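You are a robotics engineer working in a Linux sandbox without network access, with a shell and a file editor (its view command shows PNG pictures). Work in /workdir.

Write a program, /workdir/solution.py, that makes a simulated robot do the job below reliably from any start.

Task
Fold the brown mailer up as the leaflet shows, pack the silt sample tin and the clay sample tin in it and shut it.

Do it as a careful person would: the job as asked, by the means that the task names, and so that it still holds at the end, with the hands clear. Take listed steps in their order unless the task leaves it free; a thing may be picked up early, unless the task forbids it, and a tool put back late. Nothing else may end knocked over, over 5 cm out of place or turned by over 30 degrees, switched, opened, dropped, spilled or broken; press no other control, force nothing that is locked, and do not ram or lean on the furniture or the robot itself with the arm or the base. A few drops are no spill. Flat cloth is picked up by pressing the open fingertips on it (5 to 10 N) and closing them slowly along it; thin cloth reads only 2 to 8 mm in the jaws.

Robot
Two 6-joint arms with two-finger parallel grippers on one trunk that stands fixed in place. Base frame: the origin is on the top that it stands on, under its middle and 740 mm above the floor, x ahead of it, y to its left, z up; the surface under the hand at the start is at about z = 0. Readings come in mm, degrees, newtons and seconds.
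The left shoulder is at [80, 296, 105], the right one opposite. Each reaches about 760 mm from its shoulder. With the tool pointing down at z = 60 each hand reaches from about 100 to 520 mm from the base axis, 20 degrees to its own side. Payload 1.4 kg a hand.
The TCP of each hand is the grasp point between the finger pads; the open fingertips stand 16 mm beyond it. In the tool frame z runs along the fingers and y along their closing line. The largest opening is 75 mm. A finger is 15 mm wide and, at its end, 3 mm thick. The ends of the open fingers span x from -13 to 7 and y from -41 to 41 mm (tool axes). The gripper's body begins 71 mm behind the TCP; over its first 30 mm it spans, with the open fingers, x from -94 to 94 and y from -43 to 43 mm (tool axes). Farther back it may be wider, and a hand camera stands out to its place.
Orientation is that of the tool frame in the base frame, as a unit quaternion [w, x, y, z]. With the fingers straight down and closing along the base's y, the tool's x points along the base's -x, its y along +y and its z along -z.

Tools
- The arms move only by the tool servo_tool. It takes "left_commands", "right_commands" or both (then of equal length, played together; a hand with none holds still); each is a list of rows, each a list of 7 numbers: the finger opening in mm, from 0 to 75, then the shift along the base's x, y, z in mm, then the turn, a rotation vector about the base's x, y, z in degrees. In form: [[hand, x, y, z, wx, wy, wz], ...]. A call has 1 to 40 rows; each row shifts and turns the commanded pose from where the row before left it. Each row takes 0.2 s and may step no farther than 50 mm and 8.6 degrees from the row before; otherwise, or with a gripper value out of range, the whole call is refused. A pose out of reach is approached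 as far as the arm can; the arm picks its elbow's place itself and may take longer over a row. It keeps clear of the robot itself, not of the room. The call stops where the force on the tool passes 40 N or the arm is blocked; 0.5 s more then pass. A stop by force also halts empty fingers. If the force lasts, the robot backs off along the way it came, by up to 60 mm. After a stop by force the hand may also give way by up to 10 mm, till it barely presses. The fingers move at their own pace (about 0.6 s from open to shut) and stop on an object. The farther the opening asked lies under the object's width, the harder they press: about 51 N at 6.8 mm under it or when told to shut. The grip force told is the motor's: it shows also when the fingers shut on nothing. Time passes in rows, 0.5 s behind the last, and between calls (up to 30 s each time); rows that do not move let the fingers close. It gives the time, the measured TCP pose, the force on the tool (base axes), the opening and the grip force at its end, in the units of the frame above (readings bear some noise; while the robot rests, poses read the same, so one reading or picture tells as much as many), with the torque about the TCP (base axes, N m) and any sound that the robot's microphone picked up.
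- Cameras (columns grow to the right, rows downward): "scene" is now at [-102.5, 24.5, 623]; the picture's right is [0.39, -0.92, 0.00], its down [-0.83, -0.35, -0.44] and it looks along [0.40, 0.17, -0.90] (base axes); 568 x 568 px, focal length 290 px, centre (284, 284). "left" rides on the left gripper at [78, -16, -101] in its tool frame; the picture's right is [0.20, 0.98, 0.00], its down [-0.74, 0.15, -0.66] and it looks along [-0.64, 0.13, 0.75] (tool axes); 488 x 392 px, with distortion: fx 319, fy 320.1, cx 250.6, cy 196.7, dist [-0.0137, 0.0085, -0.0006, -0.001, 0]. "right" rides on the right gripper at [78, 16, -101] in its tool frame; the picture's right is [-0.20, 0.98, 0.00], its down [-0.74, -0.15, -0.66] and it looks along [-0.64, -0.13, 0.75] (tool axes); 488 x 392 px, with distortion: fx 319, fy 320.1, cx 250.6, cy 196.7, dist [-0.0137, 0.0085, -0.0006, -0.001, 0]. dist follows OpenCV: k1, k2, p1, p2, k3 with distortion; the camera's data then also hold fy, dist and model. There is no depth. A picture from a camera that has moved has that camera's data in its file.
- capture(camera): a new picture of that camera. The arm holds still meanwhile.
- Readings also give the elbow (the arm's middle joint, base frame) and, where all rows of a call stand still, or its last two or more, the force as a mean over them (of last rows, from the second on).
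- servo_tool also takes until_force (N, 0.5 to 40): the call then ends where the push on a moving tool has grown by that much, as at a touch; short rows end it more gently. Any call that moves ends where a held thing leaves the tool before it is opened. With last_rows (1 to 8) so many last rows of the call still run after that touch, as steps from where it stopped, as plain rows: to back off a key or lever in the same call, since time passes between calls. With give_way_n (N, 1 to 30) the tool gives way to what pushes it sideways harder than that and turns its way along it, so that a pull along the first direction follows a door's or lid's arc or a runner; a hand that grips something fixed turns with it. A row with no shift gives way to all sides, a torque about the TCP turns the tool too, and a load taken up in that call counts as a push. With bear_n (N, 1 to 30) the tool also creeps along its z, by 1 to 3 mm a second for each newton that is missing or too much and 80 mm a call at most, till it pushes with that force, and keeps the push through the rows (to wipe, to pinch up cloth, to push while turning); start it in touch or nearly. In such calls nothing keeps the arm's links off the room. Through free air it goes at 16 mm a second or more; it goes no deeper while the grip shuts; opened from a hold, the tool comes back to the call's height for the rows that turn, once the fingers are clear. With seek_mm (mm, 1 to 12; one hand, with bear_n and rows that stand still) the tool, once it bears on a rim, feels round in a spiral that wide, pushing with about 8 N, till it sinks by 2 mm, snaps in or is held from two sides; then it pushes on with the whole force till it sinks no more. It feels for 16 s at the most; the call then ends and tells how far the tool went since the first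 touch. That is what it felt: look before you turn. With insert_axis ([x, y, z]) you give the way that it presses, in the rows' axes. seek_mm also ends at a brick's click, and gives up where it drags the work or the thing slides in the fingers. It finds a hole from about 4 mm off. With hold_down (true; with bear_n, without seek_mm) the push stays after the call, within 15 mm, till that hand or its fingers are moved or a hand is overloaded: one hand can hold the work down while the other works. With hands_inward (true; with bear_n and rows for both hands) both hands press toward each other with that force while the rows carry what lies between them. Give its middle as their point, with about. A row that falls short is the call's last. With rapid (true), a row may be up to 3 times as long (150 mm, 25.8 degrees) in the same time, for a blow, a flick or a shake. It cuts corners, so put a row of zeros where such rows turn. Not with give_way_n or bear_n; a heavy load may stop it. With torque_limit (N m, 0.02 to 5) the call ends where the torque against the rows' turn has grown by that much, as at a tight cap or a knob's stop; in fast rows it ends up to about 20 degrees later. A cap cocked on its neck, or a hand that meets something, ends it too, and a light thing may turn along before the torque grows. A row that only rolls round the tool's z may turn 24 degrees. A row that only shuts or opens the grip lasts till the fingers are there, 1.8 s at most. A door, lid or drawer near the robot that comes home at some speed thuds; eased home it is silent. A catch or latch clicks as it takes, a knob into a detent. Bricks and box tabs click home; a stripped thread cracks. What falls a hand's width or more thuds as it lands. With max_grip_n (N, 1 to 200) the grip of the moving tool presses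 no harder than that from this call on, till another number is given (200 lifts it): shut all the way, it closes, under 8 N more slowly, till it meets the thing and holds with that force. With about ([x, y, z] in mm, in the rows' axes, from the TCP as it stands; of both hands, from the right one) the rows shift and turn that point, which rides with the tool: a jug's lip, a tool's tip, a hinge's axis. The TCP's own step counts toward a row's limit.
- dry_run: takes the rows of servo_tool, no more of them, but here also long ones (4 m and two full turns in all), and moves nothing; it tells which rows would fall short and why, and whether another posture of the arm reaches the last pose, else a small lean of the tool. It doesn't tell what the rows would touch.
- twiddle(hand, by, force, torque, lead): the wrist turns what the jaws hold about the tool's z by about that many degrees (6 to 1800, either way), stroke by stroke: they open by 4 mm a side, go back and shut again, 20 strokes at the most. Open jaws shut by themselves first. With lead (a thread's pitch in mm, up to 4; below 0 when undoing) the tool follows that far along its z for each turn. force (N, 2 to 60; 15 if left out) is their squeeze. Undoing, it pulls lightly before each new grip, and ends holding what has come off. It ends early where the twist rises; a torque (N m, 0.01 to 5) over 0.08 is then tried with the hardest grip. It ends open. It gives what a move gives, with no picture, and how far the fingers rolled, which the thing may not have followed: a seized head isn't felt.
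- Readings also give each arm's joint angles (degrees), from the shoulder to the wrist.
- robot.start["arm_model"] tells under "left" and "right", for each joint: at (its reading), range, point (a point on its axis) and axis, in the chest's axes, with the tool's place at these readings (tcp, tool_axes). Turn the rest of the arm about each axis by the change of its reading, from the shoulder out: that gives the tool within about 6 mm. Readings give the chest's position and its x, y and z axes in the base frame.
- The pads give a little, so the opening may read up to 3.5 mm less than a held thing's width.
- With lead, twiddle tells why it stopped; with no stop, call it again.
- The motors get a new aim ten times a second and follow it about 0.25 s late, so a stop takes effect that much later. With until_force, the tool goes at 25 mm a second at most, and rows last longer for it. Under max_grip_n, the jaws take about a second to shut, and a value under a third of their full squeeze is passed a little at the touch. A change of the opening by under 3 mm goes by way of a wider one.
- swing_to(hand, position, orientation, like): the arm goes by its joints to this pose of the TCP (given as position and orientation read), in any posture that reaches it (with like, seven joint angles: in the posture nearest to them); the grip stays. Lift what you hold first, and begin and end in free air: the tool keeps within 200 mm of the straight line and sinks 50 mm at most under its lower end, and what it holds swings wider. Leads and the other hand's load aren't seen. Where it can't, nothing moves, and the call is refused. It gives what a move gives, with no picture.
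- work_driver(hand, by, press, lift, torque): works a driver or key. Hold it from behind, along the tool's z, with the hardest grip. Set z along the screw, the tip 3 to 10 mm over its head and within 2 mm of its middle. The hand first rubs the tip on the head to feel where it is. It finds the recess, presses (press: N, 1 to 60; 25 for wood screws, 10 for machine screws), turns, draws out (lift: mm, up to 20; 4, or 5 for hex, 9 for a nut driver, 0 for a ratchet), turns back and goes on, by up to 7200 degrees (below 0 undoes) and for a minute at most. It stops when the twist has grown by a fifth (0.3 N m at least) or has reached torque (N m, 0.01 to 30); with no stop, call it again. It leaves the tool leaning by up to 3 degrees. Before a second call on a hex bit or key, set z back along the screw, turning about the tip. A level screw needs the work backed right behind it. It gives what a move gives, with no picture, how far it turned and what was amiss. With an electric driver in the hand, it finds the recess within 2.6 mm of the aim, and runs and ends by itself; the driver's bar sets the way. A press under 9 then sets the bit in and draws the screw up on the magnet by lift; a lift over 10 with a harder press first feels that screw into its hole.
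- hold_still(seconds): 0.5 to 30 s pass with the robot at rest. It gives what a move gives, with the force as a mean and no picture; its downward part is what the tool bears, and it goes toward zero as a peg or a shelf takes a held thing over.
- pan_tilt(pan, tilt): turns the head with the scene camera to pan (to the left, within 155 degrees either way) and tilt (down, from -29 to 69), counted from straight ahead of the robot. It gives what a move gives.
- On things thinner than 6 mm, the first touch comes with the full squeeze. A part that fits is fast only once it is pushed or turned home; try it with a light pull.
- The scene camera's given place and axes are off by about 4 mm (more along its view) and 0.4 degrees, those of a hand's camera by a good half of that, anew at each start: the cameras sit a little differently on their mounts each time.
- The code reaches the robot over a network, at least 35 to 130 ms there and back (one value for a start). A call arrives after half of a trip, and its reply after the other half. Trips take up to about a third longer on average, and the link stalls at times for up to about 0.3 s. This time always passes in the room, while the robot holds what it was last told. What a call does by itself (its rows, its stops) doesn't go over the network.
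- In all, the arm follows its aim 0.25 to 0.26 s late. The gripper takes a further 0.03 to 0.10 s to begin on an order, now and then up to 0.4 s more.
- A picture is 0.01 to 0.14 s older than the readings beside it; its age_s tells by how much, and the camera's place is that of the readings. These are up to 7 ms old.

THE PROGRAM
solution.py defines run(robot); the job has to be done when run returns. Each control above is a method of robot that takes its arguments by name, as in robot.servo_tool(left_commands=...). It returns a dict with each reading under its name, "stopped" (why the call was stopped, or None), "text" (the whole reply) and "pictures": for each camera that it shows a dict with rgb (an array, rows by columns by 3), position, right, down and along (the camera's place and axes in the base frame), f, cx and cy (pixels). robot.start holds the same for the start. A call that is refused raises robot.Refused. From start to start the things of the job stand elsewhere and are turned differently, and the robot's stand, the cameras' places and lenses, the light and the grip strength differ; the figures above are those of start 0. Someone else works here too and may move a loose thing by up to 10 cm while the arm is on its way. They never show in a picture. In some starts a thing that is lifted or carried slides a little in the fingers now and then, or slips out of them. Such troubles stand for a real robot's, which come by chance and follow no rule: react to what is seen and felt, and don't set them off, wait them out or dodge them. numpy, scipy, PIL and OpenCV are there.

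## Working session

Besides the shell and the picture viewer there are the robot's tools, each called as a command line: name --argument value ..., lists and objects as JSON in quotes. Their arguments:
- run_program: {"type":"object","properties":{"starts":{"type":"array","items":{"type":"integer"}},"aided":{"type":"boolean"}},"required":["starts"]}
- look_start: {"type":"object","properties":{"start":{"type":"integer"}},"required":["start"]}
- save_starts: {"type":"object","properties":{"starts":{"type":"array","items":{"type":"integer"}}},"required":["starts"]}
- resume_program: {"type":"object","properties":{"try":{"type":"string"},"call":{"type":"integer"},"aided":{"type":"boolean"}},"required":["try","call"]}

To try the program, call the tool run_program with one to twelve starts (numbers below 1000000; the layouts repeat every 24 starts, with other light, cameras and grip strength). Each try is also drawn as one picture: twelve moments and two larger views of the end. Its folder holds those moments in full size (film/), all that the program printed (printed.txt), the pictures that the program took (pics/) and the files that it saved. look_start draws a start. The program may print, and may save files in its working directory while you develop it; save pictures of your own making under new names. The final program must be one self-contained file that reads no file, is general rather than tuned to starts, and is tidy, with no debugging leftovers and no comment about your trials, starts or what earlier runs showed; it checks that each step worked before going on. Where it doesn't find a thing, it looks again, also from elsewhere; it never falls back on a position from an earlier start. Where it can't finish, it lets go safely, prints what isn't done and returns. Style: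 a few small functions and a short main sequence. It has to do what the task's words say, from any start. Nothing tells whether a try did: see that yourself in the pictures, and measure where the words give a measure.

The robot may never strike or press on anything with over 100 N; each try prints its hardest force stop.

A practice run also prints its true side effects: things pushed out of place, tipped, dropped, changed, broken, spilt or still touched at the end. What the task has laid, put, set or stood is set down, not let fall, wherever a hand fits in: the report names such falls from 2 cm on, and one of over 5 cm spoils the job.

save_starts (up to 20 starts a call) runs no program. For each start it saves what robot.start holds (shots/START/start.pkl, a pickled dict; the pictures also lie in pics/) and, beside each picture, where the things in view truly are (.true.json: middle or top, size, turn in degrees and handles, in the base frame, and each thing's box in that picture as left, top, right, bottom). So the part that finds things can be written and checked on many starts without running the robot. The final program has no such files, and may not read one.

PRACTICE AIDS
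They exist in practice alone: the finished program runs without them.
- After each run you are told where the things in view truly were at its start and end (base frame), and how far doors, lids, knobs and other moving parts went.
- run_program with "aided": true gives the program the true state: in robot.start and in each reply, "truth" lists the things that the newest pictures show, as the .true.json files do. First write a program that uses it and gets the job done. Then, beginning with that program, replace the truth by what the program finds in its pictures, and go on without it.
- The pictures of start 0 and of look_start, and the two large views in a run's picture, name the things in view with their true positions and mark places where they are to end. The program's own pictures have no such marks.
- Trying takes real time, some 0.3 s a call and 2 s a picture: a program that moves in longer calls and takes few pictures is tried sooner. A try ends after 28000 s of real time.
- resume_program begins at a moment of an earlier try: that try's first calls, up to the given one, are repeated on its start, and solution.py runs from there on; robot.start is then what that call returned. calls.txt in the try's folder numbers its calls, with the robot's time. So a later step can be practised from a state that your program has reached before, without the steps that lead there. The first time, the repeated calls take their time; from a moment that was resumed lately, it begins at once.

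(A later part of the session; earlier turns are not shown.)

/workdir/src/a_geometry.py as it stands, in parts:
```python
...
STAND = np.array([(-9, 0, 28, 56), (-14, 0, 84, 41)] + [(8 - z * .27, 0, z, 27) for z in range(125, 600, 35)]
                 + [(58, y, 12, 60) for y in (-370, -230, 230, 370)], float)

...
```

```bash
cd /workdir; cat src/f_blank.py
```

```text
# ---------------------------------------------------------------- getting to know the place

CELL = 10
GROUND = np.stack(np.meshgrid(np.arange(-400, 801, CELL), np.arange(-800, 801, CELL), [0.], indexing='ij'), -1)[:, :, 0]


def on_ground(layer, points, coarse=1):
    cells = np.rint((points[..., :2] - GROUND[0, 0, :2]) / (CELL * coarse)).astype(int)
    return layer[np.clip(cells[..., 0], 0, layer.shape[0] - 1), np.clip(cells[..., 1], 0, layer.shape[1] - 1)]


def table_map(picture, mailer):
    """How far each cell of the ground is inside the table: the smooth, bright surface round the blank."""
    pixels = picture.project(GROUND)
    light = np.log(picture.sample(cv2.medianBlur(picture.rgb.sum(2), 5), pixels) + .01)
    apart = mailer.distance(GROUND)
    seen = (picture.sample(picture.clear, pixels) > .5) & (apart > 12)
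    near = seen & (apart < 50)
    smooth = cv2.morphologyEx(light, cv2.MORPH_GRADIENT, np.ones((2, 2))) < .07
    alike = seen & smooth & (np.abs(light - np.median(light[near]) + .05) < .4)
    patches = cv2.connectedComponents(alike.astype(np.uint8), connectivity=4)[1]
    table = np.isin(patches, patches[near & alike]) | (apart < 5)
    nearest = distance_transform_edt(~(seen | table), return_distances=False, return_indices=True)
    table = cv2.morphologyEx(table[tuple(nearest)].astype(np.uint8), cv2.MORPH_CLOSE, np.ones((13, 13)))
    return CELL * distance_transform_edt(cv2.medianBlur(table, 11))


def note_tins(job, picture):
    """Takes the tins that the picture shows in place of the nearest known ones, and gives them."""
    seen = find_tins(picture)
    apart = [(min([FAR] + [norm(foot - other) for other in seen]), foot) for foot in job.tins]
    job.tins = (seen + [foot for distance, foot in sorted(apart, key=lambda a: -a[0]) if distance > 45])[:2]
    return seen


def survey(job):
    """Finds the leaflet, the blank and the table with the head's camera."""
    rig = job.rig
    first = rig.robot.start['pictures']['scene']
    job.leaflet = find_leaflet(rig.picture('scene', None, first)[0])
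    note_tins(job, rig.picture('scene', job.leaflet, first)[0])
    job.park(*SIDE)
    best = 0
    for pan, tilt in ((0, 64), (-40, 60), (40, 60), (130, 69), (-130, 69)):
        rig.call('pan_tilt', pan=pan, tilt=tilt)
        job.leaflet = job.leaflet or find_leaflet(job.picture('scene'))
        picture = job.picture('scene')
        mailer = search_pose(picture, Mailer({'x': 150}), 450, range(0, 360, 6))
        mailer, edges, share = fit_outline(picture, mailer, {'x': 20, 'y': 20, 'yaw': 10}, (6, 4, 3, 2))
        if share > .5 and len(edges.pixels) > best:
            best, job.mailer = len(edges.pixels), mailer
            job.table = table_map(picture, mailer) if job.table is None else job.table
        if job.leaflet and job.mailer:
            break
    if pan:
        rig.call('pan_tilt', pan=0, tilt=64)
    if not job.mailer:
        raise Trouble('the blank is not seen')


def viewpoints(job, hand, targets, distances):
    """Postures, with ample room round the hand, in which its camera looks at the targets; and the camera's frames."""
    count, mount = len(targets), job.rig.mounts[hand]
    R = (rot(Z, job.random.uniform(0, 360, count)) @ rot(Y, job.random.uniform(130, 180, count))
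         @ rot(Z, job.random.uniform(0, 360, count)))
    eyes = targets - R[..., 2] * job.random.uniform(*distances, (count, 1))
    axes = R @ mount.R.T
    q = job.rig.posture_for(hand, eyes + axes @ (TIP - mount.p), axes)
    good = np.flatnonzero((spare(q) > 8) & (np.abs(q[:, 4] - 90) < 60))
    centres, gaps = job.gaps(hand, q[good], job.rig.gap[hand])
    wrists = centres[:, BALL_LINK > 2]
    within = (wrists[..., 0] + np.abs(wrists[..., 1])).max(1) < max(640, np.abs(targets[:, :2]).sum(1).max() + 60)
    good = good[((gaps - ROOM_IN_TRANSIT).min(1) > [16, 15, 35, 35, 25, 25]).all(1) & within]
    return q[good], [Frame(eyes[k], R[k]) for k in good]


def spread_views(job, hand, count):
    """Postures that show much of the blank's outline and are as unlike each other and earlier ones as can be."""
    targets = job.mailer.frame.out(job.random.uniform((-70, -30, 0), (70, 140, 0), (2500, 3)))
    q, cameras = viewpoints(job, hand, targets, (200, 330))
    lens, outline = job.rig.lenses[hand], job.mailer.place(EDGE_POINT, EDGE_PANEL)[::9]
    size = np.array(lens.clear.shape[::-1])
    shown = np.array([(np.abs(lens.project(outline, camera) / size - .5) < .48).all(1).mean() for camera in cameras])
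    q = q[shown > min(.55, np.percentile(shown, 60))]
    used = [posture(hand, s.tool_read.p, s.tool_read.R) for s in job.sightings if s.camera == hand] or [PARK]
    chosen = []
    for _ in range(count):
        chosen.append(q[norm((q[:, None] - np.array(used + chosen)) * [1.5, 1.5, 1.5, 1, 1, .6]).min(1).argmax()])
    tour = [job.rig.q(hand)]
    while chosen:
        tour.append(chosen.pop(int(np.abs(np.array(chosen) - tour[-1]).max(1).argmin())))
    return tour[1:]


def sighting(job, camera):
    picture, read = job.rig.picture(camera, job.leaflet)
    edges = blank_edges(picture, job.mailer)
    return [Sighting(camera, picture, read, camera in SIDE and job.rig.read(camera), edges, len(job.lies))] if edges else []


def touch_blank(job, hand):
    spots = job.mailer.frame.out(np.array([(0, v, CARD) for v in range(-70, 221, 40)] + [(u, 0, CARD) for u in (-170, 170)]))
    found = job.best_of([(hand, abs(norm(spot - arm_base(hand)) - 230) / 10,
                          [Way(spot + Z * z, aim(0, 0, roll)) for z in (45, 0)]) for spot in spots for roll in range(0, 360, 30)],
                        alone=True)
    if found:
        with suppress(NoWay):
            job.reach(hand, found[1][0])
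            job.rig.land(hand, found[1][1])
            job.lift(hand)
        job.park(hand)


def refit(job):
    job.rig.errors, job.lies = calibrate(job.sightings, job.lies, job.rig.touches)
    job.mailer = job.lies[-1]
    job.look()


def learn_errors(job, views=7):
    """Works out how far the arms and cameras are from their readings by looking at the flat blank from many postures
    and by touching it."""
    for hand in SIDE:
        for _ in range(3):
            job.look()
            lie, seen = job.mailer, sighting(job, 'scene')
            for q in spread_views(job, hand, views):
                with suppress(NoWay):
                    job.travel(hand, q)
                    seen += sighting(job, hand)
            job.park(hand)
            job.look()
            if len(seen) > views - 2 and norm(job.mailer.frame.p - lie.frame.p) < 3:
                break
        else:
            raise Trouble(f'the {hand} camera does not make out the blank')
        job.sightings += seen
        job.lies.append(lie)
    refit(job)
    for hand in SIDE:
        touch_blank(job, hand)
    refit(job)


# ---------------------------------------------------------------- the tins

GRIP_HEIGHT = 6


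def holds_tin(job, hand):
    return job.rig.gap[hand] == 0 and job.rig.opening(hand) > 35


def search_tins(job, *likely):
    """Looks with the head's camera and then, till both tins are known, with the hands' at the likely spots and all round."""
    note_tins(job, job.picture('scene'))
    around = [vec(x, y * s, 0) for x, y in ((60, 130), (130, 470), (300, 200), (340, 440), (480, 480)) for s in (1, -1)]
    for spot in (*likely, *around):
        if len(job.tins) == 2:
            return
        hand = 'left' if spot[1] > 0 else 'right'
        job.park(OTHER[hand])
        q, _ = viewpoints(job, hand, np.tile(spot, (1500, 1)), (230, 300))
        for goal in q[np.argsort(np.abs(q - job.rig.q(hand)).max(1))[:3]]:
            with suppress(NoWay):
                job.travel(hand, goal)
                note_tins(job, job.picture(hand))
                break
    if len(job.tins) < 2:
        raise Trouble('a sample tin is not seen')


def grip_options(hand, foot, leans=()):
    """Ways to grip a tin that stands here, from straight above or with these leans."""
    home = bearing(arm_base(hand) - foot)
    turned = [(0, aim(home, 0, roll)) for roll in range(0, 360, 20)]
    turned += [(lean, aim(home + turn, lean, roll)) for lean in leans for turn in range(-90, 91, 30) for roll in (0, 180)]
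    grips = [(lean, Way(foot + Z * GRIP_HEIGHT, axes, 75)) for lean, axes in turned]
    return [(hand, 2 * lean, [grip.moved(grip.axes[:, 2] * -60), grip]) for lean, grip in grips]


def pick_up(job, hand, ways):
    """Grips the tin at the last waypoint and lifts it off the table. False if it is elsewhere or does not stay in the fingers."""
    rig, foot = job.rig, ways[-1].tip * [1, 1, 0]
    job.park(OTHER[hand])
    job.reach(hand, ways[0])
    job.tins = [other for other in job.tins if norm(other - foot) > 1]
    shift = min((seen - foot for seen in note_tins(job, job.picture(hand))), key=norm, default=X * FAR)
    if norm(shift) > 12:
        if len(job.tins) < 2:
            search_tins(job, foot)
        return False
    above, grip = (way.moved(shift, step=15) for way in ways)
    rig.follow(hand, [above.moved(grip.axes[:, 2] * 25)])
    if rig.follow(hand, [grip], until_force=22):
        rig.follow(hand, [replace(grip, gap=0, stay=.8), grip.moved(Z * 25, gap=0, step=12)])
        if holds_tin(job, hand):
            job.tins = [other for other in job.tins if norm(other - foot) > 20]
            return True
    rig.follow(hand, [above])
    return False


def set_down(job, hand, down, gap):
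    """Lowers the held tin to the waypoint, or till it stands, and opens the fingers."""
    rig = job.rig
    rig.follow(hand, [down.moved(Z * 18, gap=0, step=20)])
    if not rig.follow(hand, [replace(down, gap=0, step=4)], until_force=20):
        down = rig.here(hand)
    rig.follow(hand, [replace(down, gap=0, stay=.2), replace(down, gap=gap, stay=.8),
                      down.moved(down.axes[:, 2] * -70, gap=gap, step=20)])


def rest_options(job, hand, grip):
    """Ways to set down a tin, held so, out of the way and within easy reach."""
    options = []
    for foot in (vec(x, y * SIDE[hand], 0) for x in (130, 215, 290) for y in (400, 440, 480)):
        if job.mailer.distance(foot) > 70 and all(norm(foot - other) > 105 for other in job.tins):
            sure = on_ground(job.table, foot) > 50
            cost = norm(foot - vec(215, 400 * SIDE[hand], 0)) / 20 if sure else norm(foot - arm_base(hand))
            for turn in range(0, 360, 30):
                down = Way(foot + Z * GRIP_HEIGHT, rot(Z, turn) @ grip.axes, 75)
                options.append((hand, cost + abs(wrap(turn)) / 60, [down.moved(Z * 25), down]))
    return options


def move_aside(job, foot):
    """Makes one try at standing the tin beside an arm."""
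    for hand in sorted(SIDE, key=lambda h: norm(foot - arm_base(h))):
        taking = job.best_of(grip_options(hand, foot, (20, 35)))
        leaving = taking and job.best_of(rest_options(job, hand, taking[1][-1]))
        if leaving:
            break
    else:
        raise Trouble('a sample tin cannot be moved aside')
    if pick_up(job, *taking):
        above, down = leaving[1]
        job.reach(hand, replace(above, gap=0))
        if holds_tin(job, hand):
            set_down(job, hand, down, 75)
            job.tins.append(down.tip * [1, 1, 0])
        job.park(hand)


def clear_table(job):
    """Finds both tins and moves those that stand where the mailer is to be folded."""
    for _ in range(12):
        search_tins(job)
        foot = min(job.tins, key=lambda foot: abs(foot[1]))
        if abs(foot[1]) > 350:
            return job.park(*SIDE)
        move_aside(job, foot)
    raise Trouble('a sample tin does not stay in the fingers')


# ---------------------------------------------------------------- sliding the flat blank

FRICTION_MIDDLE, FRICTION_RADIUS = vec(0, 51.5, 0), 132
PUSH_LEAN, PUSH_RUN_UP, PUSH_LAG = 18, 13, 5


def push_table():
    """Every push on an edge, in the blank's frame: the fingertip's path, and the blank's shift and turn along it."""
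    right = [(202, -24, 180), (202, 0, 180), (202, 24, 180), (178, 49.3, -90), (178, -49.3, 90), (160, -50, 90),
             (120, 169, 180), (30, 262, -90), (30, -108.5, 90), (68, -108.5, 90)]
    paths, shifts, turns = [], [], []
    for u, v, inward in right + [(-u, v, 180 - inward) for u, v, inward in right] + [(0, 262, -90)]:
        for slant in (-10, 0, 10):
            point, force = vec(u, v, 0), heading(inward + slant)
            spin = np.cross(point - FRICTION_MIDDLE, force)[2] / FRICTION_RADIUS ** 2
            speed = norm(force + spin * np.cross(Z, point - FRICTION_MIDDLE))
            for length in (10, 18, 30, 45, 65, 90, 115, 145):
                travel = np.linspace(0, length, 7) / speed
                turn = np.degrees(spin * travel)
                shift = rot(Z, turn / 2) @ (force - spin * np.cross(Z, FRICTION_MIDDLE))
                shift *= (travel * np.sinc(turn / 360))[:, None]
                path = shift + rot(Z, turn) @ (point + PUSH_LAG * heading(inward))
                paths.append(np.r_[[point - PUSH_RUN_UP * heading(inward)], path])
                shifts.append(shift)
                turns.append(turn)
    return np.array(paths), np.array(shifts), np.array(turns)


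PUSH_PATH, PUSH_SHIFT, PUSH_TURN = push_table()


def push_axes(azimuth, roll):
    """The fingers trail, so that the arm's give lifts them rather than digs them in."""
    return aim(azimuth, PUSH_LEAN, roll) @ rot(Y, -14)


def reach_map(job):
    """For cells of the ground and twelve directions, one bit for each hand and roll that can push there."""
    cells = GROUND[::3, ::3]
    bits = np.zeros((*cells.shape[:2], 12), int)
    for first, hand in zip((0, 12), SIDE):
        near = (np.abs(norm(cells - arm_base(hand)) - 360) < 235) & (cells[..., 0] > -130) & (cells[..., 0] < 520)
        for direction, roll in np.ndindex(12, 12):
            free = job.ease(hand, cells[near], push_axes(30 * direction, 30 * roll), alone=True) > 8
            bits[near, direction] |= free << (first + roll)
    return bits


def plan_push(job, bits, goal, slack, inside):
    """The first of the fewest pushes found that bring the blank to the goal (x, y, yaw); None if none are found.

    A beam search, in which the blank's middle stays so far inside the table."""
    outline = EDGE_POINT[::12]
    room = np.min([norm(GROUND - foot) - TIN_RADIUS for foot in job.tins]
                  + [leaflet_distance(job.leaflet, GROUND) if job.leaflet else GROUND[..., 2] + FAR], 0)
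    least = min(15, on_ground(room, job.mailer.frame.out(outline)).min() - 3)
    poses, firsts, visited = job.mailer.pose[None], None, set()
    for _ in range(14):
        R, places = rot(Z, poses[:, 2]), poses * [1, 1, 0]
        paths = PUSH_PATH[:, [0, 4, 7]] @ np.swapaxes(R, 1, 2)[:, None] + places[:, None, None]
        shared = np.bitwise_and.reduce(on_ground(bits, paths, 3), axis=2)
        direction = np.rint(bearing(paths[:, :, 2] - paths[:, :, 0]) / 30).astype(int)[..., None] + [-1, 0, 1]
        able = np.take_along_axis(shared, direction % 12, 2).any(2) & (on_ground(job.table, paths) > 20).all(2)
        able &= (on_ground(room, paths) > 15).all(2)
        if firsts is None:
            able[:, job.barred] = False
        parent, push = np.nonzero(able)
        after = places[parent] + apply(R[parent], PUSH_SHIFT[push, -1]) + (poses[parent, 2] + PUSH_TURN[push, -1])[:, None] * Z
        middle = after * [1, 1, 0] + rot(Z, after[:, 2]) @ FRICTION_MIDDLE
        miss = np.abs(pose_misses(after, goal) / slack).max(1)
        away = norm(middle - np.r_[goal[:2], 0] - rot(Z, goal[2]) @ FRICTION_MIDDLE) / 110
        order = np.argsort(np.where(miss < .7, miss - 1, away + np.abs(wrap(after[:, 2] - goal[2])) / 45))[:6000]
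        order = order[on_ground(job.table, middle[order]) >= inside]
        stages = rot(Z, poses[parent[order], 2:] + PUSH_TURN[push[order]][:, 2::2])
        swept = (outline @ np.swapaxes(stages, 2, 3) + places[parent[order], None, None]
                 + (PUSH_SHIFT[push[order]][:, 2::2] @ np.swapaxes(R[parent[order]], 1, 2))[:, :, None])
        kept = []
        for k in order[on_ground(room, swept).min((1, 2)) >= least]:
            key = tuple(np.rint(after[k] / [20, 20, 8]))
            if miss[k] < .7:
                return push[k] if firsts is None else firsts[parent[k]]
            if key not in visited and len(kept) < 250:
                visited.add(key)
                kept.append(k)
        if not kept:
            break
        poses, firsts = after[kept], push[kept] if firsts is None else firsts[parent[kept]]


def push_blank(job, push):
    """Makes one of the table's pushes. False if no hand can, or there is no table to start from."""
    path, frame = PUSH_PATH[push], job.mailer.frame
    along = heading(bearing(path[-1] - path[1]))
    options = [(hand, abs(turn) / 5, [Way(tip, push_axes(bearing(along) + turn, roll)).placed(frame)
                                      for tip in (path[0] + Z * 45, path[0], path[4], path[-1], path[-1] + Z * 45)])
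               for hand in SIDE for turn in range(-45, 46, 15) for roll in range(0, 360, 15)]
    found = job.best_of(options, alone=True)
    if not found:
        return False
    hand, (above, start, *_) = found
    job.park(OTHER[hand])
    try:
        job.reach(hand, above)
        job.look()
        if norm(job.mailer.frame.out(path[0]) - start.tip) > 5:
            return True
        shift = job.rig.land(hand, start)
    except NoWay:
        return False
    job.rig.follow(hand, [replace(start, tip=frame.out(tip) + shift - Z * min(5, 1 + 2 * k), step=5,
                                  push=frame.R @ along * 3 - Z * 2) for k, tip in enumerate(path[1:])])
    job.lift(hand)
    x, y, _ = frame.out(PUSH_SHIFT[push, -1])
    job.mailer = job.mailer.at((x, y, wrap(job.mailer['yaw'] + PUSH_TURN[push, -1])))
    job.look()
    return True


def lay_blank(job, leeway=1, goal=(95, 5, -94), slack=(8, 14, 5)):
    """Slides the blank, push by push on its edges, to where both hands can work on it."""
    bits = None
    for _ in range(40):
        if job.mailer.is_near(goal, leeway * vec(*slack)):
            return job.park(*SIDE)
        bits = reach_map(job) if bits is None else bits
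        plans = (plan_push(job, bits, goal, slack, inside) for inside in (120, 85, 50))
        push = next((push for push in plans if push is not None), None)
        if push is None:
            raise Trouble('no way is found to slide the blank into place')
        job.barred += [other for other, path in enumerate(PUSH_PATH)
                       if norm(path[0] - PUSH_PATH[push, 0]) < 1 and norm(path[-1] - PUSH_PATH[push, -1]) < 25]
        if push_blank(job, push):
            job.barred = []
    raise Trouble('the blank does not slide into place')
```

```bash
cd /workdir; cat src/g_strokes.py src/h_steps.py
```

```text
# ---------------------------------------------------------------- strokes, for the right hand in the mailer's frame

def spoke(out, angle):
    """The direction from a crease along a panel that lay towards the bearing out and is now folded up by the angle."""
    return heading(out) * np.cos(np.radians(angle)) + Z * np.sin(np.radians(angle))


def behind_lid(u, radius, angle, off=4):
    """A place just outside the back wall and lid when they stand at the angle."""
    return vec(u, 54, 1.5) + spoke(90, angle) * radius + spoke(90, angle - 90) * off


def prise_ways(crease, out, length, roll, squeeze, tilt, end):
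    """From the table the fingertips press into a panel's edge and rise, so that friction takes the edge along."""
    def at(angle, sink, push):
        return Way(crease + spoke(out, angle) * length + heading(out) * 2.5 - Z * sink, aim(out, 1 - tilt * angle, roll),
                   0, push, 2, .2)
    return [at(0, 0, (0, 0, 0)).moved(heading(out) * 7), at(0, 2, -squeeze * heading(out))] + [
        at(t, .5, 3 * spoke(out, t + 90) - squeeze * spoke(out, t)) for t in (8, 14, *range(20, end + 1, 5))]


def lid_lift_ways(start):
    """Lifts the lid and back wall from the start angle by the rear edge of the raised wing, and holds them past upright."""
    def axes(t):
        return rot(Y, np.interp(t, [0, 45], [12, 25])) @ aim(80, np.interp(t, [0, 45], [8, 0]), 180)

    def edge(t, radius, drop):
        return vec(98, 54, -drop) + spoke(90, t) * radius + spoke(90, t + 90) * 7

    def inwards(t):
        return -.4 * X - .915 * spoke(90, t)
    ways = [Way(edge(start, 159, 7), axes(start)), Way(edge(start, 146, 6), axes(start), 0, 5 * inwards(start), 3, .2)]
    ways += [Way(edge(t, 140, drop) + Y * 5, axes(t), 0, push * inwards(t) + 1.3 * spoke(90, t + 90) + Z * 2 * (t < 60), 4, .2)
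             for t, push, drop in ((8, 4, 6), (18, 4, 6), (30, 3.6, 6), (42, 2.4, 6), (55, 1.2, 7), (70, 0, 11), (85, 0, 18))
             if t > start + 4]
    return ways + [Way(behind_lid(93, 118, 100, 2), axes(100), 0, 2 * spoke(90, 190), stay=10)] + [
        Way(behind_lid(*place), axes(100), step=10) for place in ((98, 122, 80), (98, 125, 65), (145, 125, 65))]


def front_ways():
    """Gets under the front wall, which is prised up a little, takes it over and presses it down inside.

    The fingers rise faster than the wall's edge, which would jam if it had to slide up them."""
    crease, length = vec(-25, -54, 0), 54.5

    def lean(t):
        return np.interp(t, [22, 70, 110], [5, 12, 30])

    def axes(t):
        return aim(-90, lean(t), 90)

    def under(t, drop):
        return crease + spoke(-90, t) * length - Z * (drop - 1) - Y * (2.6 + drop * np.tan(np.radians(10 - lean(t))))

    def behind(t, radius):
        return crease + Z * 1.5 + spoke(-90, t) * radius + spoke(-90, t - 90) * 3.7
    ways = [Way(crease + vec(0, -length - 12, 1), axes(0)), Way(under(22, 20), axes(22), 0, Y * 6, 3, .2)]
    ways += [Way(under(t, drop), axes(t), 0, 3 * spoke(-90, t + 90) - push * spoke(-90, t), 3, .2)
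             for t, drop, push in ((36, 18, 9), (52, 15.5, 7), (70, 13, 3.6))]
    ways += [Way(behind(t, radius), axes(t), 0, push * spoke(-90, t + 90), 4, .2)
             for t, radius, push in ((92, 42, 4), (120, 40, 5), (140, 38, 8))]
    upright = aim(-90, 15, 90)
    ways += [Way(behind(115, 44), upright, step=4), Way(behind(125, 44), upright, step=4)]
    ways += [Way(behind(t, 44), upright, 0, push * spoke(-90, t + 90), 2, stay)
             for t, push, stay in ((135, 4, .2), (140, 8, .2), (145, 14, .2), (150, 20, .2), (152, 26, 15))]
    return ways + [Way(behind(t, radius), upright) for t, radius in ((140, 48), (120, 48), (100, 48), (90, 75))]


def back_ways(start):
    """Takes the lid from the start angle far over the base, so that the back wall springs back to upright."""
    def axes(t):
        return rot(Y, np.interp(t, [90, 130], [25, 18])) @ aim(85, np.interp(t, [46, 100], [3, 5]), 180)

    def under(t, off):
        return behind_lid(76, 148, t, 0) + vec(0, off, -14)
    ways = [Way(under(start, 25) + (45, 0, 20), axes(0)), Way(under(start, 20), axes(0), step=12)]
    ways += [Way(under(t, 5), axes(t), 0, push * spoke(90, t + 90)) for t, push in ((start, 0), (65, 1.5), (85, 2.5))
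             if t >= start]
    ways += [Way(behind_lid(u, radius, t), axes(t), 0, push * spoke(90, t + 90))
             for t, radius, u, push in ((100, 126, 71, 2.5), (120, 100, 61, 3), (128, 70, 56, 3), (131, 46, 56, 4))]
    ways += [Way(behind_lid(56, 46, 148), axes(148), 0, 9 * spoke(90, 238), 2, 12)]
    ways += [Way(behind_lid(u, radius, t, 5), axes(t), step=8)
             for t, radius, u in ((135, 50, 56), (122, 100, 66), (102, 126, 76), (78, 135, 79))]
    return ways + [Way(behind_lid(145, 135, 78), axes(72), step=15)]


def upright_ways(start):
    """Pushes the flap from behind till the back wall, which leans outwards at the start angle, is upright."""
    axes = aim(-10, 45, 10)
    first, last = (Way(behind_lid(50, 185, t), axes, step=15) for t in (start - 11, 80))
    return [first.moved((45, 0, 45)), first, Way(behind_lid(50, 185, 93), axes, step=9, stay=1.4), last,
            last.moved((110, 0, 20), step=25)]


def ear_ways(wall, angles, height, first, last, stay):
    """Pushes an ear through the angles; the hand turns from the first (azimuth, lean, roll) to the last."""
    def at(t, off=4.5, push=0, **more):
        ear = Mailer({wall: 87, f'right {wall} ear': t}).panels[f'right {wall} ear']
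        axes = aim(*(np.interp(t, [angles[0], angles[-1]], ends) for ends in zip(first, last)))
        return Way(ear.out(vec(119, (54 + height) * (1 if wall == 'back' else -1), 1.5 - off)), axes, 0, ear.R @ Z * push,
                   **more)
    beside, rest = at(angles[0], 15, step=10), angles[-1] * .57
    return [beside.moved(beside.axes[:, 2] * -48), beside,
            *(at(t, push=2, step=5) for t in angles[:-1]), at(angles[-1], push=3, step=5, stay=stay),
            at((angles[-1] + rest) / 2, step=8), at(rest - 14, step=8), at(rest - 14, step=15).moved((25, 0, 30))]


BACK_EAR_OVER = ear_ways('back', (-46, -23, 0, 25, 50, 72, 95), 22, (50, 20, -90), (-2, 53, -107), 1.4)
BACK_EAR_HOME = ear_ways('back', (44, 66, 90, 113, 136, 158), 25, (-5, 50, 38), (-25, 39, 82), 10)
FRONT_EAR_HOME = ear_ways('front', (-50, -26, -2, 23, 48, 73, 98, 123, 147), 29, (-45, 30, 160), (13, 49, 5), 10)


def pinched_turn(path, stay_at, stay):
    """Pinches a panel at the first of the path's places and axes, takes it along the path and lets it go."""
    ways = [Way(*place, stay=stay * (k == stay_at)) for k, place in enumerate(path)]
    first, last = ways[0], ways[-1]
    return [first.moved(first.axes[:, 2] * -58, gap=44), replace(first, gap=44, step=12), replace(first, stay=.8),
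            *ways[1:], replace(last, gap=24, stay=.4), last.moved(last.axes[:, 2] * -58, gap=24, step=12)]


def wing_back_ways():
    """Flattens the wing that was prised up, as it would be in the side wall's way."""
    return pinched_turn([(vec(77, 54, 118) + heading(-t) * 20, aim(-t, 45, 0)) for t in (22, 3, -16, -35, -19, -3)], 3, 5)


def flap_ways():
    def at(t):
        return vec(54, 54, 56.4) + rot(X, -t / 10.8) @ Z * 104.7 + rot(X, t) @ Z * 24, rot(X, t) @ aim(0, 90, 0)
    return pinched_turn([at(t) for t in (*np.linspace(0, 108, 6), 65)], 5, 7)


def wing_ways():
    """One finger sweeps the wing round to the inside of the lid; then the jaws shut on both."""
    axes = aim(0, 80, 0)

    def sweep(u, v, gap, push=(0, 0), **more):
        return Way(vec(u, v + gap / 2 + 1.5, 106), axes, gap, (*push, 0), **more)

    def squeeze(u, gap, **more):
        return Way(vec(u, 56 - gap / 2, 106), axes, gap, **more)
    return [sweep(150, 84, 54).moved(Z * 15), sweep(106, 84, 54, step=12),
            *(sweep(*place) for place in ((108, 50, 54, (0, -1.5)), (108, 34, 54, (0, -2.5)), (101, 21, 54, (-1, -2)),
                                          (89, 15, 54, (-2, -1)), (74, 19, 54, (-2, 0)), (63, 25, 42, (-2, 1)),
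                                          (56, 30, 33, (-1, 1)))),
            squeeze(51, 24, push=-X, stay=.4), squeeze(49, 12, stay=8), squeeze(70, 36, step=8),
            squeeze(125, 44, step=8).moved(Z * 15)]


def front_grip(u, lean):
    """The jaws shut on the upright front wall."""
    return Way(vec(u, -54, 28), aim(0, lean, 0))


def tumble_ways(grip):
    """Rolls the mailer, held by the front wall, onto its side wall and back, which breaks that crease."""
    crease = vec(88.3, 0, 0)
    return [Way(crease + rot(Y, t) @ (grip.tip - crease), rot(Y, t) @ grip.axes, 0, -5 * Z, 8, 5 * (t == 62))
            for t in (*np.linspace(0, 62, 10)[1:], *np.linspace(62, 0, 8)[1:])]


def lifting(u, z, side, lean, gap, push, step=6):
    """The inner finger is at u and z; the tool leans to the side and to the front."""
    axes = rot(Y, side) @ aim(-90, lean, 0)
    return Way(vec(u, -6, z) + axes[:, 1] * np.sign(axes[0, 1]) * gap / 2, axes, gap, vec(*push), step)


def astride(u, v, z, gap, push=0, step=4, stay=0):
    return Way(vec(u, v, z), aim(-90, 38, 0), gap, -push * Z, step, stay)


# The inner finger lifts the side wall and bends its lining over; from the top if the lining is bent already.
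SIDE_UP = [lifting(*place) for place in (
    (215, 50, 30, 15, 0, (0, 0, 0)), (195, 28, 30, 15, 0, (0, 0, 0), 12), (170, 36, 30, 15, 0, (0, 0, 0)),
    (152, 55, 30, 26.5, 0, (-1, 0, 0)), (130, 68, 30, 38, 0, (-2, 0, 0)), (110, 76, 22.5, 38, 14, (-2, 0, 0)),
    (92, 82, 15, 38, 28, (-2, 0, 0)), (74, 82, 7.5, 38, 42, (-2, 0, 0)), (63, 72, 0, 38, 42, (-2, 0, -1)))]
SIDE_UP_AGAIN = [lifting(*place) for place in (
    (125, 95, 30, 38, 56, (0, 0, 0)), (88, 62, 30, 38, 56, (0, 0, 0), 10), (70, 62, 22, 38, 42, (-1, 0, 0)),
    (63, 56, 8, 38, 38, (-1, 0, -1)))]
# The jaws straddle the side wall, fold its lining down inside and close in on both.
LINING_DOWN = [astride(84, -6, 52, 42, 3, stay=.4), astride(82, -6, 36, 42, 3), astride(78, 0, 22, 40, 1),
               astride(76, 0, 11, 38, stay=.4), astride(78, 0, 11, 27, step=10, stay=.8), astride(80, 0, 14, 21, step=10, stay=.8)]
SIDE_LEAVE = [astride(84, 0, 12, 0, stay=1), astride(84, 0, 12, 30, stay=.8), astride(84, -26, 75, 30, step=12)]


def tab_ways(gap):
    """The jaws shut to the gap and draw the lining down, so that its tabs go into their slots."""
    return [astride(82, -2, 17, 15, step=10, stay=.8), astride(84, -4, 23, 12.5, step=10), astride(84, -4, 23, gap, stay=.8),
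            astride(84, 3, 9, gap, step=2, stay=.4)]


def shut_ways():
    """One finger lies on the lid and the other keeps the flap folded under until it is behind the front wall."""
    def down(angle):
        return rot(X, angle) @ -Z

    def ridge(lid):
        return vec(0, 54, 56.4) - 104.7 * down(lid)

    def axes(tilt, lid):
        return rot(X, tilt) @ aim(0, np.interp(lid, [20, 73], [40, 8]), 0)

    def fork(lid, flap, tilt, gap=None, push=2.5):
        pad = ridge(lid) + 26 * down(lid + flap - 180) + 1.5 * down(lid + flap - 270)
        gap = gap or (1.5 - (pad - ridge(lid)) @ down(lid + 90)) / (down(tilt + 90) @ down(lid + 90))
        return Way(pad + down(tilt + 90) * gap / 2, axes(tilt, lid), gap, -push * Z)

    def press(lid, tilt, gap, push, stay=0):
        return Way(ridge(lid) + 24 * down(lid) + 1.5 * down(lid + 90) - down(tilt + 90) * gap / 2, axes(tilt, lid), gap,
                   -push * down(lid + 90), stay=stay)
    return [Way(vec(10, 54, 205), axes(0, 0), 50), fork(0, 66, 0, 50, 0), fork(8, 90, 0, 45, 3), fork(15, 112, 0, 36, 4),
            fork(22, 130, 0), fork(35, 135, 10), fork(50, 135, 25), fork(62, 135, 35), replace(fork(73, 135, 42), stay=.6),
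            press(73, 38, 45, 2), press(76, 28, 60, 2, .6), press(83, 20, 60, 3), press(90, 15, 60, 8, 10),
            press(90, 15, 60, 0).moved(Z * 8), press(90, 15, 60, 0).moved(Z * 70, step=12)]


# ---------------------------------------------------------------- the steps

def expect(job, angles):
    job.mailer = job.mailer.but(angles)


def check(job, panel, least, angles):
    """Looks which of the angles the panel is at, and makes sure that it is folded far enough."""
    job.look(**{panel: angles})
    if job.mailer[panel] < least:
        raise Trouble(f'the {panel} panel does not stay folded')


def play_stroke(job, hand, ways):
    job.approach(hand, ways[0])
    job.stroke(hand, ways[1:])


def pin_down(job, tip, axes, push):
    """The left hand presses the blank on the table."""
    pin = Way(tip, axes, 0, push).of('left')
    job.approach('left', pin.moved(Z * 45, push=(0, 0, 0)))
    job.rig.pin('left', *job.placed('left', [pin]))


def prise(job, ways):
    """Gives the shift with which the fingertips met the table."""
    job.approach('right', ways[0].moved(Z * 45))
    shift = job.rig.land('right', *job.placed('right', ways[:1]))
    job.stroke('right', ways[1:], shift)
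    return shift


def prise_wing(job):
    """Raises the lid's right wing a little, to lift the lid by."""
    pin_down(job, vec(-48, 150, 3), aim(180, 19, -60), (6, 0, -22))
    ways = prise_ways(vec(77, 168, 0), 0, 43, -90, 10, .35, 50)
    shift = prise(job, ways)
    job.stroke('right', [replace(ways[-1], push=(0, 0, 0), step=8).moved(X * 10), ways[0].moved(Z * 55, step=15)])
    job.lift('left')
    expect(job, {'right wing': 20})
    return shift * Z


def lift_lid(job):
    """Brings the back wall halfway up, with the lid."""
    if job.mailer['right wing']:
        job.look(**{'back': range(0, 80, 4), 'right wing': range(0, 61, 6)})
    if job.mailer['back'] < 8:
        expect(job, {'back': 0})
        lay_blank(job, leeway=1.7)
    shift = 0 if job.mailer['back'] or job.mailer['right wing'] > 12 else prise_wing(job)
    pin_down(job, vec(-48, 12, 3), aim(230, 23, -35), (2, 2.5, -19))
    ways = lid_lift_ways(job.mailer['back'])
    job.approach('right', ways[0].moved(Z * 45))
    job.stroke('right', [ways[0].moved(Z * 10, step=15), *ways], shift)
    job.lift('left')
    job.park('right')
    expect(job, {'back': 45, 'right wing': 22})
    check(job, 'back', 33, range(0, 80, 4))


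def slide_forward(job, goal=(225, -25, -89)):
    """Makes room in front of the blank. Of each hand one finger pushes the back wall's foot and the other keeps
    the base from tipping."""
    push = Way(vec(74, 29, 7), aim(20, 27, 0), 56)
    clear = push.moved(Y * -11, step=12)
    for _ in range(3):
        if job.mailer['x'] > goal[0] - 12:
            return
        for hand in SIDE:
            job.approach(hand, clear.moved(Z * 40))
        for hand in SIDE:
            job.stroke(hand, [clear, push])
        poses = np.linspace(job.mailer.pose, goal, int(norm(job.mailer.misses(goal)) / 7) + 2)
        job.rig.play({hand: [(job.rig.command(hand, push.of(hand).placed(job.mailer.at(pose).frame)), push.gap)
                             for pose in poses] for hand in SIDE})
        job.mailer = job.mailer.at(goal).but({'back': 43})
        for hand in SIDE:
            job.stroke(hand, [clear, clear.moved((0, -4, 40), step=15)])
        job.park('right')
        job.look()
    raise Trouble('the blank does not slide forward')


def raise_front(job):
    slide_forward(job)
    pin_down(job, vec(-41, 28, 3), aim(135, 25, 60), (0, -5, -24))
    ways = prise_ways(vec(-25, -54, 0), -90, 54.5, 90, 17, .15, 40)
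    while job.mailer['front'] < 20:
        shift = prise(job, ways)
        job.stroke('right', [replace(ways[-1], push=(0, 0, 0), step=8).moved((0, -16, 8)), ways[0].moved((0, -4, 35))])
        expect(job, {'front': job.mailer['front'] + 11})
    job.look()
    expect(job, {'front': 19})
    job.stroke('right', front_ways(), shift * Z)
    job.lift('left', 75)
    job.park(*SIDE)
    expect(job, {'front': 91, 'left front ear': -33, 'right front ear': -33})
    job.look(front=range(0, 111, 10))
    if job.mailer['front'] < 70:
        expect(job, {'front': 19, 'left front ear': 0, 'right front ear': 0})
        raise Trouble('the front wall does not come up')


def take_hold(job, hand, u, lean):
    """Grips the front wall."""
    grip = front_grip(u, lean)
    for _ in range(3):
        off = 6 if job.mailer['back'] > 70 else 0
        above = grip.moved((22 * np.tan(np.radians(lean)), -off, 55), gap=56)
        job.approach(hand, above)
        job.stroke(hand, [grip.moved(-off * Y, gap=56, step=12), grip.moved(-Y, stay=1)])
        if 1 < job.rig.opening(hand) < 7:
            return grip
        job.let_go(hand, 56)
        job.park(hand)
    raise Trouble('the front wall is not felt in the fingers')


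def carry(job, hand, grip, goal, push):
    """Slides the gripped mailer to the goal (x, y, yaw) and holds it down there."""
    job.mailer = job.mailer.at(goal)
    job.stroke(hand, [grip.moved(Z * 2, step=12), replace(grip, push=-push * Z)])
    job.look()


def pose_for(hand, x, y, yaw):
    return (x, y, yaw) if hand == 'right' else (x, -y, -180 - yaw)


def release(job, holder):
    job.park(OTHER[holder])
    job.let_go(holder)
    job.park(holder)


def raise_back(job):
    carry(job, 'right', take_hold(job, 'right', 25, 0), (162, 10, -90), 5)
    release(job, 'right')
    job.look(back=range(30, 101, 5))
    pin_down(job, vec(-155, 10, 3), aim(180, 20, 90), (0, 2, -24))
    play_stroke(job, 'right', back_ways(min(job.mailer['back'], 80)))
    job.lift('left', 75)
    job.park(*SIDE)
    expect(job, {'back': 90, 'left back ear': -18, 'right back ear': -18})
    check(job, 'back', 80, range(30, 111, 5))


def straighten(job, hand):
    """Makes sure that the back wall is upright."""
    for _ in range(3):
        job.look(back=range(56, 101, 4))
        if job.mailer['back'] > 83:
            return
        play_stroke(job, hand, upright_ways(job.mailer['back']))
        expect(job, {'back': 88})
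    raise Trouble('the back wall does not stay upright')


def fold_ears(job, hand):
    holder, back, front = OTHER[hand], f'{hand} back ear', f'{hand} front ear'
    carry(job, holder, take_hold(job, holder, 40, 30), pose_for(hand, 168, 15, -90), 12)
    for ear, ways, angles in ((back, BACK_EAR_OVER, {back: 50}), (back, BACK_EAR_HOME, {back: 92, 'back': 74}),
                              (front, FRONT_EAR_HOME, {front: 90})):
        if job.mailer[ear] < angles[ear]:
            play_stroke(job, hand, ways)
            expect(job, angles)
    straighten(job, hand)
    if job.mailer[f'{hand} wing'] > 10:
        play_stroke(job, hand, wing_back_ways())
        expect(job, {f'{hand} wing': -3})
    release(job, holder)
    for ear in (back, front):
        check(job, ear, 80, range(-45, 51, 12))


def lock_side(job, hand):
    holder, wall, rim, lining = OTHER[hand], f'{hand} wall', f'{hand} rim', f'{hand} lining'
    if job.mailer[wall] < 25 or not job.mailer.is_near(pose_for(hand, 215, 0, -62), (25, 25, 8)):
        grip = take_hold(job, hand, 25, 0)
        carry(job, hand, grip, pose_for(hand, 225, 0, -62), 5)
        if job.mailer[wall] < 25:
            job.stroke(hand, tumble_ways(grip))
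            expect(job, {wall: 32})
        job.let_go(hand)
    ways = SIDE_UP_AGAIN if job.mailer[lining] else SIDE_UP
    job.approach(hand, ways[0])
    job.stroke(holder, [replace(take_hold(job, holder, 40, 30), push=-15 * Z)])
    locked = job.rig.clicks + 2
    play_stroke(job, hand, ways)
    expect(job, {wall: 52, rim: 55, lining: 63})
    job.stroke(hand, LINING_DOWN)
    for gap in (9, 8.2, 7.4, 6.6, 5.5):
        if job.rig.clicks < locked:
            job.stroke(hand, tab_ways(gap))
    job.stroke(hand, SIDE_LEAVE)
    if job.rig.clicks < locked:
        raise Trouble(f'the {hand} side wall is not heard to lock')
    expect(job, {wall: 90, rim: 81, lining: 99})
    release(job, holder)


def put_in(job, hand, u):
    """Sets the held tin down in the mailer at u."""
    entry = Way(vec(190, -10, 78), aim(0, 0, 0))
    down = Way(vec(-SIDE[hand] * u, -3, GRIP_HEIGHT + CARD), entry.axes)
    job.approach(hand, entry)
    if holds_tin(job, hand):
        job.stroke(hand, [down.moved(Z * 69, step=20)])
        set_down(job, hand, *job.placed(hand, [down]), 56)
        job.stroke(hand, [replace(entry, gap=56, step=25)])
    job.park(hand)


def loose_tins(job):
    return [foot for foot in job.tins if (np.abs(job.mailer.frame.into(foot)) > (70, 40, FAR)).any()]


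def pack_tins(job):
    for _ in range(16):
        job.tins = loose_tins(job)
        job.look()
        search_tins(job, job.mailer.frame.p)
        loose = loose_tins(job)
        if not loose:
            job.tins = []
            return job.park(*SIDE)
        taking = job.best_of([option for hand in SIDE for option in grip_options(hand, loose[0])])
        first = job.mailer.frame.into(min(job.tins, key=lambda foot: norm(foot - job.mailer.frame.p)))[0]
        if not taking:
            move_aside(job, loose[0])
        elif pick_up(job, *taking):
            put_in(job, taking[0], 28 * SIDE[taking[0]] if len(loose) == 2 else first - 56 * np.sign(first))
    raise Trouble('a sample tin does not stay in the fingers')


def fold_lid(job, hand):
    holder = OTHER[hand]
    carry(job, holder, take_hold(job, holder, 40, 30), pose_for(hand, 215, 45, -86), 12)
    for panel, ways, angle in (('flap', flap_ways(), 66), (f'{hand} wing', wing_ways(), 96)):
        if job.mailer[panel] < 45:
            play_stroke(job, hand, ways)
            expect(job, {panel: angle})
    release(job, holder)
    check(job, 'flap', 45, (0, 12))
    check(job, f'{hand} wing', 45, (0, 15, 30))


def shut_lid(job):
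    play_stroke(job, 'right', shut_ways())
    expect(job, {'lid': 90, 'flap': 90})
    job.park('right')
    check(job, 'lid', 85, range(0, 91, 10))


STEPS = (('finding the blank', survey), ('learning the arms', learn_errors), ('moving the tins aside', clear_table),
         ('laying the blank ready', lay_blank), ('learning the arms there', learn_errors),
         ('lifting the lid', lift_lid), ('raising the front wall', raise_front), ('raising the back wall', raise_back),
         ('folding the right ears', fold_ears, 'right'), ('folding the left ears', fold_ears, 'left'),
         ('locking the right side', lock_side, 'right'), ('locking the left side', lock_side, 'left'),
         ('packing the tins', pack_tins),
         ('folding the flap and right wing', fold_lid, 'right'), ('folding the left wing', fold_lid, 'left'),
         ('shutting the lid', shut_lid))


def withdraw(job):
    """Sets down or lets go whatever the hands are at, parks them and looks where the mailer has got to."""
    for hand in SIDE:
        with suppress(Trouble, job.rig.robot.Refused):
            if holds_tin(job, hand):
                here = job.rig.here(hand)
                job.rig.follow(hand, [here.moved(Z * (GRIP_HEIGHT - here.tip[2]))], until_force=10)
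            if job.rig.here(hand).tip[2] < 170:
                job.let_go(hand, max(40, job.rig.gap[hand]))
    for hand in (*SIDE, *SIDE):
        with suppress(Trouble, job.rig.robot.Refused):
            job.park(hand)
    if job.mailer:
        with suppress(Trouble):
            job.look()


def persist(job, step, *arguments, tries=5):
    """Does a step, beginning it afresh when it goes wrong."""
    for left in reversed(range(tries)):
        try:
            return step(job, *arguments)
        except (Trouble, job.rig.robot.Refused) as trouble:
            withdraw(job)
            if not left:
                raise Trouble(trouble) from None


def run(robot):
    job = Job(robot)
    for number, (_, *step) in enumerate(STEPS):
        try:
            persist(job, *step)
        except Trouble as trouble:
            print(f'Stopped because {trouble}. Not done:', ', '.join(name for name, *_ in STEPS[number:]))
            return
    print('The mailer is folded, packed and shut.')
```

```bash
cd /workdir/dev; sed -i 's/(58, y, 12, 60)/(58, y, 12, 56)/' ../src/a_geometry.py; cat mock2.py | head -120; cat view.py; cat pushsim.py; ls ../runs | tail -30
```

```text
"""mock: a perfect robot; look() and calibration do nothing; the first picture is the start's"""
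import sys,os,pickle,json,time; sys.path.insert(0,'/workdir/dev'); os.environ['OMP_NUM_THREADS']=os.environ['OPENBLAS_NUM_THREADS']='1'
import build
def make(st,opt='{}',extra=''):
    G={'__name__':'sol'}; import types; M=types.ModuleType('sol'); sys.modules['sol']=M; G=M.__dict__
    src=build.dev(opt,extra); open('/tmp/sol.py','w').write(src); exec(compile(src,'/tmp/sol.py','exec'),G); G['_OPT']['mock']=1; np=G['np']; S=M
    start=pickle.load(open(f'/workdir/shots/{st}/start.pkl','rb')); T={t['name']:t for t in json.load(open(f'/workdir/shots/{st}/pics/000_scene.true.json'))['things']}
    TT={t['name']:t for c in ('left','right','scene') for t in json.load(open(f'/workdir/shots/{st}/pics/000_{c}.true.json'))['things']}
    class Mock:
        class Refused(Exception): pass
        def __init__(s):
            s.start=start; s.t=0; s.g={h:75 for h in S.SIDE}; s.pics=0; s.worst={}
            s.f={h:S.Frame(S.vec(*start[h+'_position']),S.Rotation.from_quat(np.roll(start[h+'_orientation'],-1)).as_matrix()) for h in S.SIDE}
        def reply(s):
            r=dict(text='',stopped=None,clock=s.t)
            for h,f in s.f.items():
                r[h+'_position']=f.p; r[h+'_orientation']=np.roll(S.Rotation.from_matrix(f.R).as_quat(),1); r[h+'_joint angles']=[0]*7; r[h+'_wrist_force']=[0,0,0]
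                r[h+'_finger_gap']=s.g[h] if s.g[h]>0 else 45 if s.held.get(h) else 2.3
            return r
        held={}; tins=[]
        def grab(s,h,g):
            p=S.true_tool(h,s.f[h],S._D.job.rig.errors[h]).out(S.TIP)
            if g==0 and s.g[h]>50:
                n=len(s.tins); s.tins=[t for t in s.tins if S.norm(t-p)>15]; s.held[h]=len(s.tins)<n
            if g>50 and s.held.get(h): s.held[h]=False; s.tins.append(p*[1,1,0])
        def servo_tool(s,**kw):
            rows={h:kw[h+'_commands'] for h in S.SIDE if h+'_commands' in kw}; job=S._D.job
            for h,v in rows.items():
                Q=[]
                for r in np.array(v):
                    assert S.norm(r[1:4])<=50 and S.norm(r[4:])<=8.6 and 0<=r[0]<=75,r; f=s.f[h]; s.f[h]=f=S.Frame(f.p+r[1:4],S.from_rotvec(r[4:])@f.R); s.grab(h,r[0]); s.g[h]=r[0]; Q.append(S.posture(h,f.p,f.R))
                Q=np.array(Q); g=job.gaps(h,Q,s.g[h])[1]; w=S._where()
                if 'travel' not in w: g[:,S.IS_FINGER,2:4]=99; g[:,:,2]=99; g[:,S.IS_FINGER,5]=99
                m=np.r_[g.min((0,1)),S.spare(Q).min()]; bad={k:round(x) for k,x,l in zip(('self','other','card','table','leaf','tin','joint'),m,(3,6,3,3,10,3,3)) if x<l}
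                if bad: S._say('  MOCK',h,w[:50],bad)
            s.t+=.6+.2*len(v); return s.reply()
        def hold_still(s,seconds): s.t+=seconds; return s.reply()
        def capture(s,camera): return dict(text='',pictures={camera:start['pictures'][camera]})
        def __getattr__(s,n): return lambda **kw:s.reply()
    mock=Mock()
    def look(job,**k): mock.pics+=1; return 1
    S.Job.look=look
    def survey(job):
        first=job.rig.picture('scene',data=start['pictures']['scene'])[0]; job.leaflet=S.find_leaflet(first)
        t=T['brown mailer']; job.mailer=S.Mailer(dict(x=t['centre'][0],y=t['centre'][1],yaw=t['yaw'])); job.table=S.table_map(first,job.mailer)
        job.tins=[S.vec(*t['centre'][:2],0) for t in (TT['silt sample tin'],TT['clay sample tin'])]; mock.tins=list(job.tins)
        job.park(*S.SIDE)
    def learn(job):
        for h in S.SIDE:
            for q in S.spread_views(job,h,7):
                try: job.travel(h,q); mock.pics+=1
                except S.NoWay: S._say('MOCK view skipped')
            job.park(h)
    S.STEPS=tuple((n,{'survey':survey,'learn_errors':learn}.get(f.__name__,f),*a) for n,f,*a in S.STEPS)
    S.find_tins=lambda p:list(mock.tins); S.Job.picture=lambda j,c:None
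    S.Rig.land=lambda r,h,w:(r.follow(h,[w]),np.zeros(3))[1]; S.Rig.pin=lambda r,h,w:r.follow(h,[w])
    S.Rig.clicks=property(lambda r:S._D.n*2,lambda r,v:None)
    return S,mock
if __name__=='__main__':
    os.makedirs(f'/tmp/w{os.getpid()}',exist_ok=True); os.chdir(f'/tmp/w{os.getpid()}')
    for st in sys.argv[2:]:
        S,mock=make(int(st),sys.argv[1]); t0=time.time(); print('#',st,end=' '); S.run(mock); print('   pics',mock.pics,'cpu',round(time.time()-t0),'pushes',sum(' push ' in l for l in S._D.lines))
        os.rename('trace.txt',f'/tmp/trace{st}.txt')
from off import *
from PIL import Image
import os
def load(run):
    d=glob.glob(f'/workdir/runs/{run}*')[0]; L=pickle.load(open(d+'/log.pkl','rb'))
    caps=[e for e in L if e['name']=='capture']; fs=[f for f in sorted(glob.glob(d+'/pics/*.png'),key=lambda f:int(os.path.basename(f).split('_')[0])) if '/000_' not in f]
    fs=fs[len(fs)-len(caps):] if len(fs)>=len(caps) else fs
    for e,f in zip(caps,fs): e['file']=f
    return {e['n']:e for e in L}
def rig_of(e):
    r=object.__new__(Rig); r.reading=e['state']; r.errors=e['errors']; r.sent={h:Frame(*f) for h,f in e['sent'].items()}; r.gap={h:r.opening(h) for h in SIDE}; return r
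def pic_of(e):
    (cam,c),=e['cams'].items(); data=dict(c,rgb=np.array(Image.open(e['file']).convert('RGB')))
    return rig_of(e).picture(cam,e['leaflet'] and Frame(*e['leaflet']),data)[0]
def job_of(e):
    j=object.__new__(Job); j.rig=rig_of(e); j.mailer=Mailer(e['mailer']); j.leaflet=e['leaflet'] and Frame(*e['leaflet']); j.tins=list(e['tins'].values() if isinstance(e['tins'],dict) else e['tins']); j.picture=lambda c:pic_of(e); j.random=np.random.default_rng(0); return j
def crop(im,pic,m,r=110):
    c=pic.project(m.frame.out(vec(0,30,40))).astype(int); c=np.clip(c,r,np.array(im.shape[1::-1])-r); return im[c[1]-r:c[1]+r,c[0]-r:c[0]+r]
if __name__=='__main__':
    L=load(sys.argv[1]); ims=[]; plain='-p' in sys.argv
    for n in [int(a) for a in sys.argv[2:] if a[0]!='-']:
        e=L[n]; pic=pic_of(e); m=Mailer((L.get(n+1) or e)['mailer'])
        im=np.array(Image.open(e['file']).convert('RGB')) if plain else draw(pic,match_edges(pic,m,2),m)
        ims.append(cv2.resize(crop(im,pic,m),None,fx=2,fy=2,interpolation=cv2.INTER_CUBIC) if 'scene' in e['cams'] else im)
    sheet(ims,min(3,len(ims)))
import os; os.environ['OPENBLAS_NUM_THREADS']=os.environ['OMP_NUM_THREADS']='1'
import mock2,sys,numpy as np,time
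os.chdir('/tmp')
for st in map(int,sys.argv[2:]):
    S,mock=mock2.make(st,'dict(stop=3)'); S.run(mock); job=S._D.job; m0=job.mailer; bits=S.reach_map(job); S.reach_map=lambda j:bits; S.Job.park=lambda *a:None; out=[]
    for seed in range(int(sys.argv[1])):
        r=np.random.default_rng(seed); job.mailer=m0; n=[0,0]; T=[]
        def push(job,k):
            path,frame=S.PUSH_PATH[k],job.mailer.frame; along=S.heading(S.bearing(path[-1]-path[1]))
            options=[(hand,abs(turn)/5,[S.Way(tip,S.push_axes(S.bearing(along)+turn,roll)).placed(frame) for tip in (path[0]+S.Z*45,path[0],path[4],path[-1],path[-1]+S.Z*45)]) for hand in S.SIDE for turn in range(-45,46,15) for roll in range(0,360,15)]
            if not job.best_of(options,alone=True): n[1]+=1; return False
            n[0]+=1; L=S.norm(path[-1]-path[1]); f=max(0,1+r.normal()*4/L)*(r.uniform(.3,1) if r.random()<.12 else 1); t=S.PUSH_TURN[k,-1]*f; dt=t*r.uniform(-.3,.15)+r.normal()*L/100
            pt=path[1]; sh=S.PUSH_SHIFT[k,-1]*f; sh=sh+S.rot(S.Z,t)@pt-S.rot(S.Z,t+dt)@pt+np.r_[r.normal(size=2)*L/30,0]; x,y,_=frame.out(sh)
            job.mailer=job.mailer.but(dict(x=x,y=y,yaw=S.wrap(job.mailer['yaw']+t+dt))); T.append((round(x),round(y),round(job.mailer['yaw']))); return True
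        S.push_blank=push
        try: S.lay_blank(job); out.append(f'{n[0]}/{n[1]}')
        except S.Trouble as e: out.append(f'FAIL {str(e)[:6]} {n} {T[-3:]}')
    print(st,out,flush=True)
075_start1
075_start14
075_start18
076_start0
076_start1
076_start14
076_start18
077_start18
078_start18
079_start0
079_start1
079_start14
079_start18
079_start2
079_start3
079_start4
079_start6
080_start24
080_start25
080_start27
080_start28
080_start31
080_start32
080_start34
080_start35
080_start36
080_start38
080_start39
080_start40
081_start0
```

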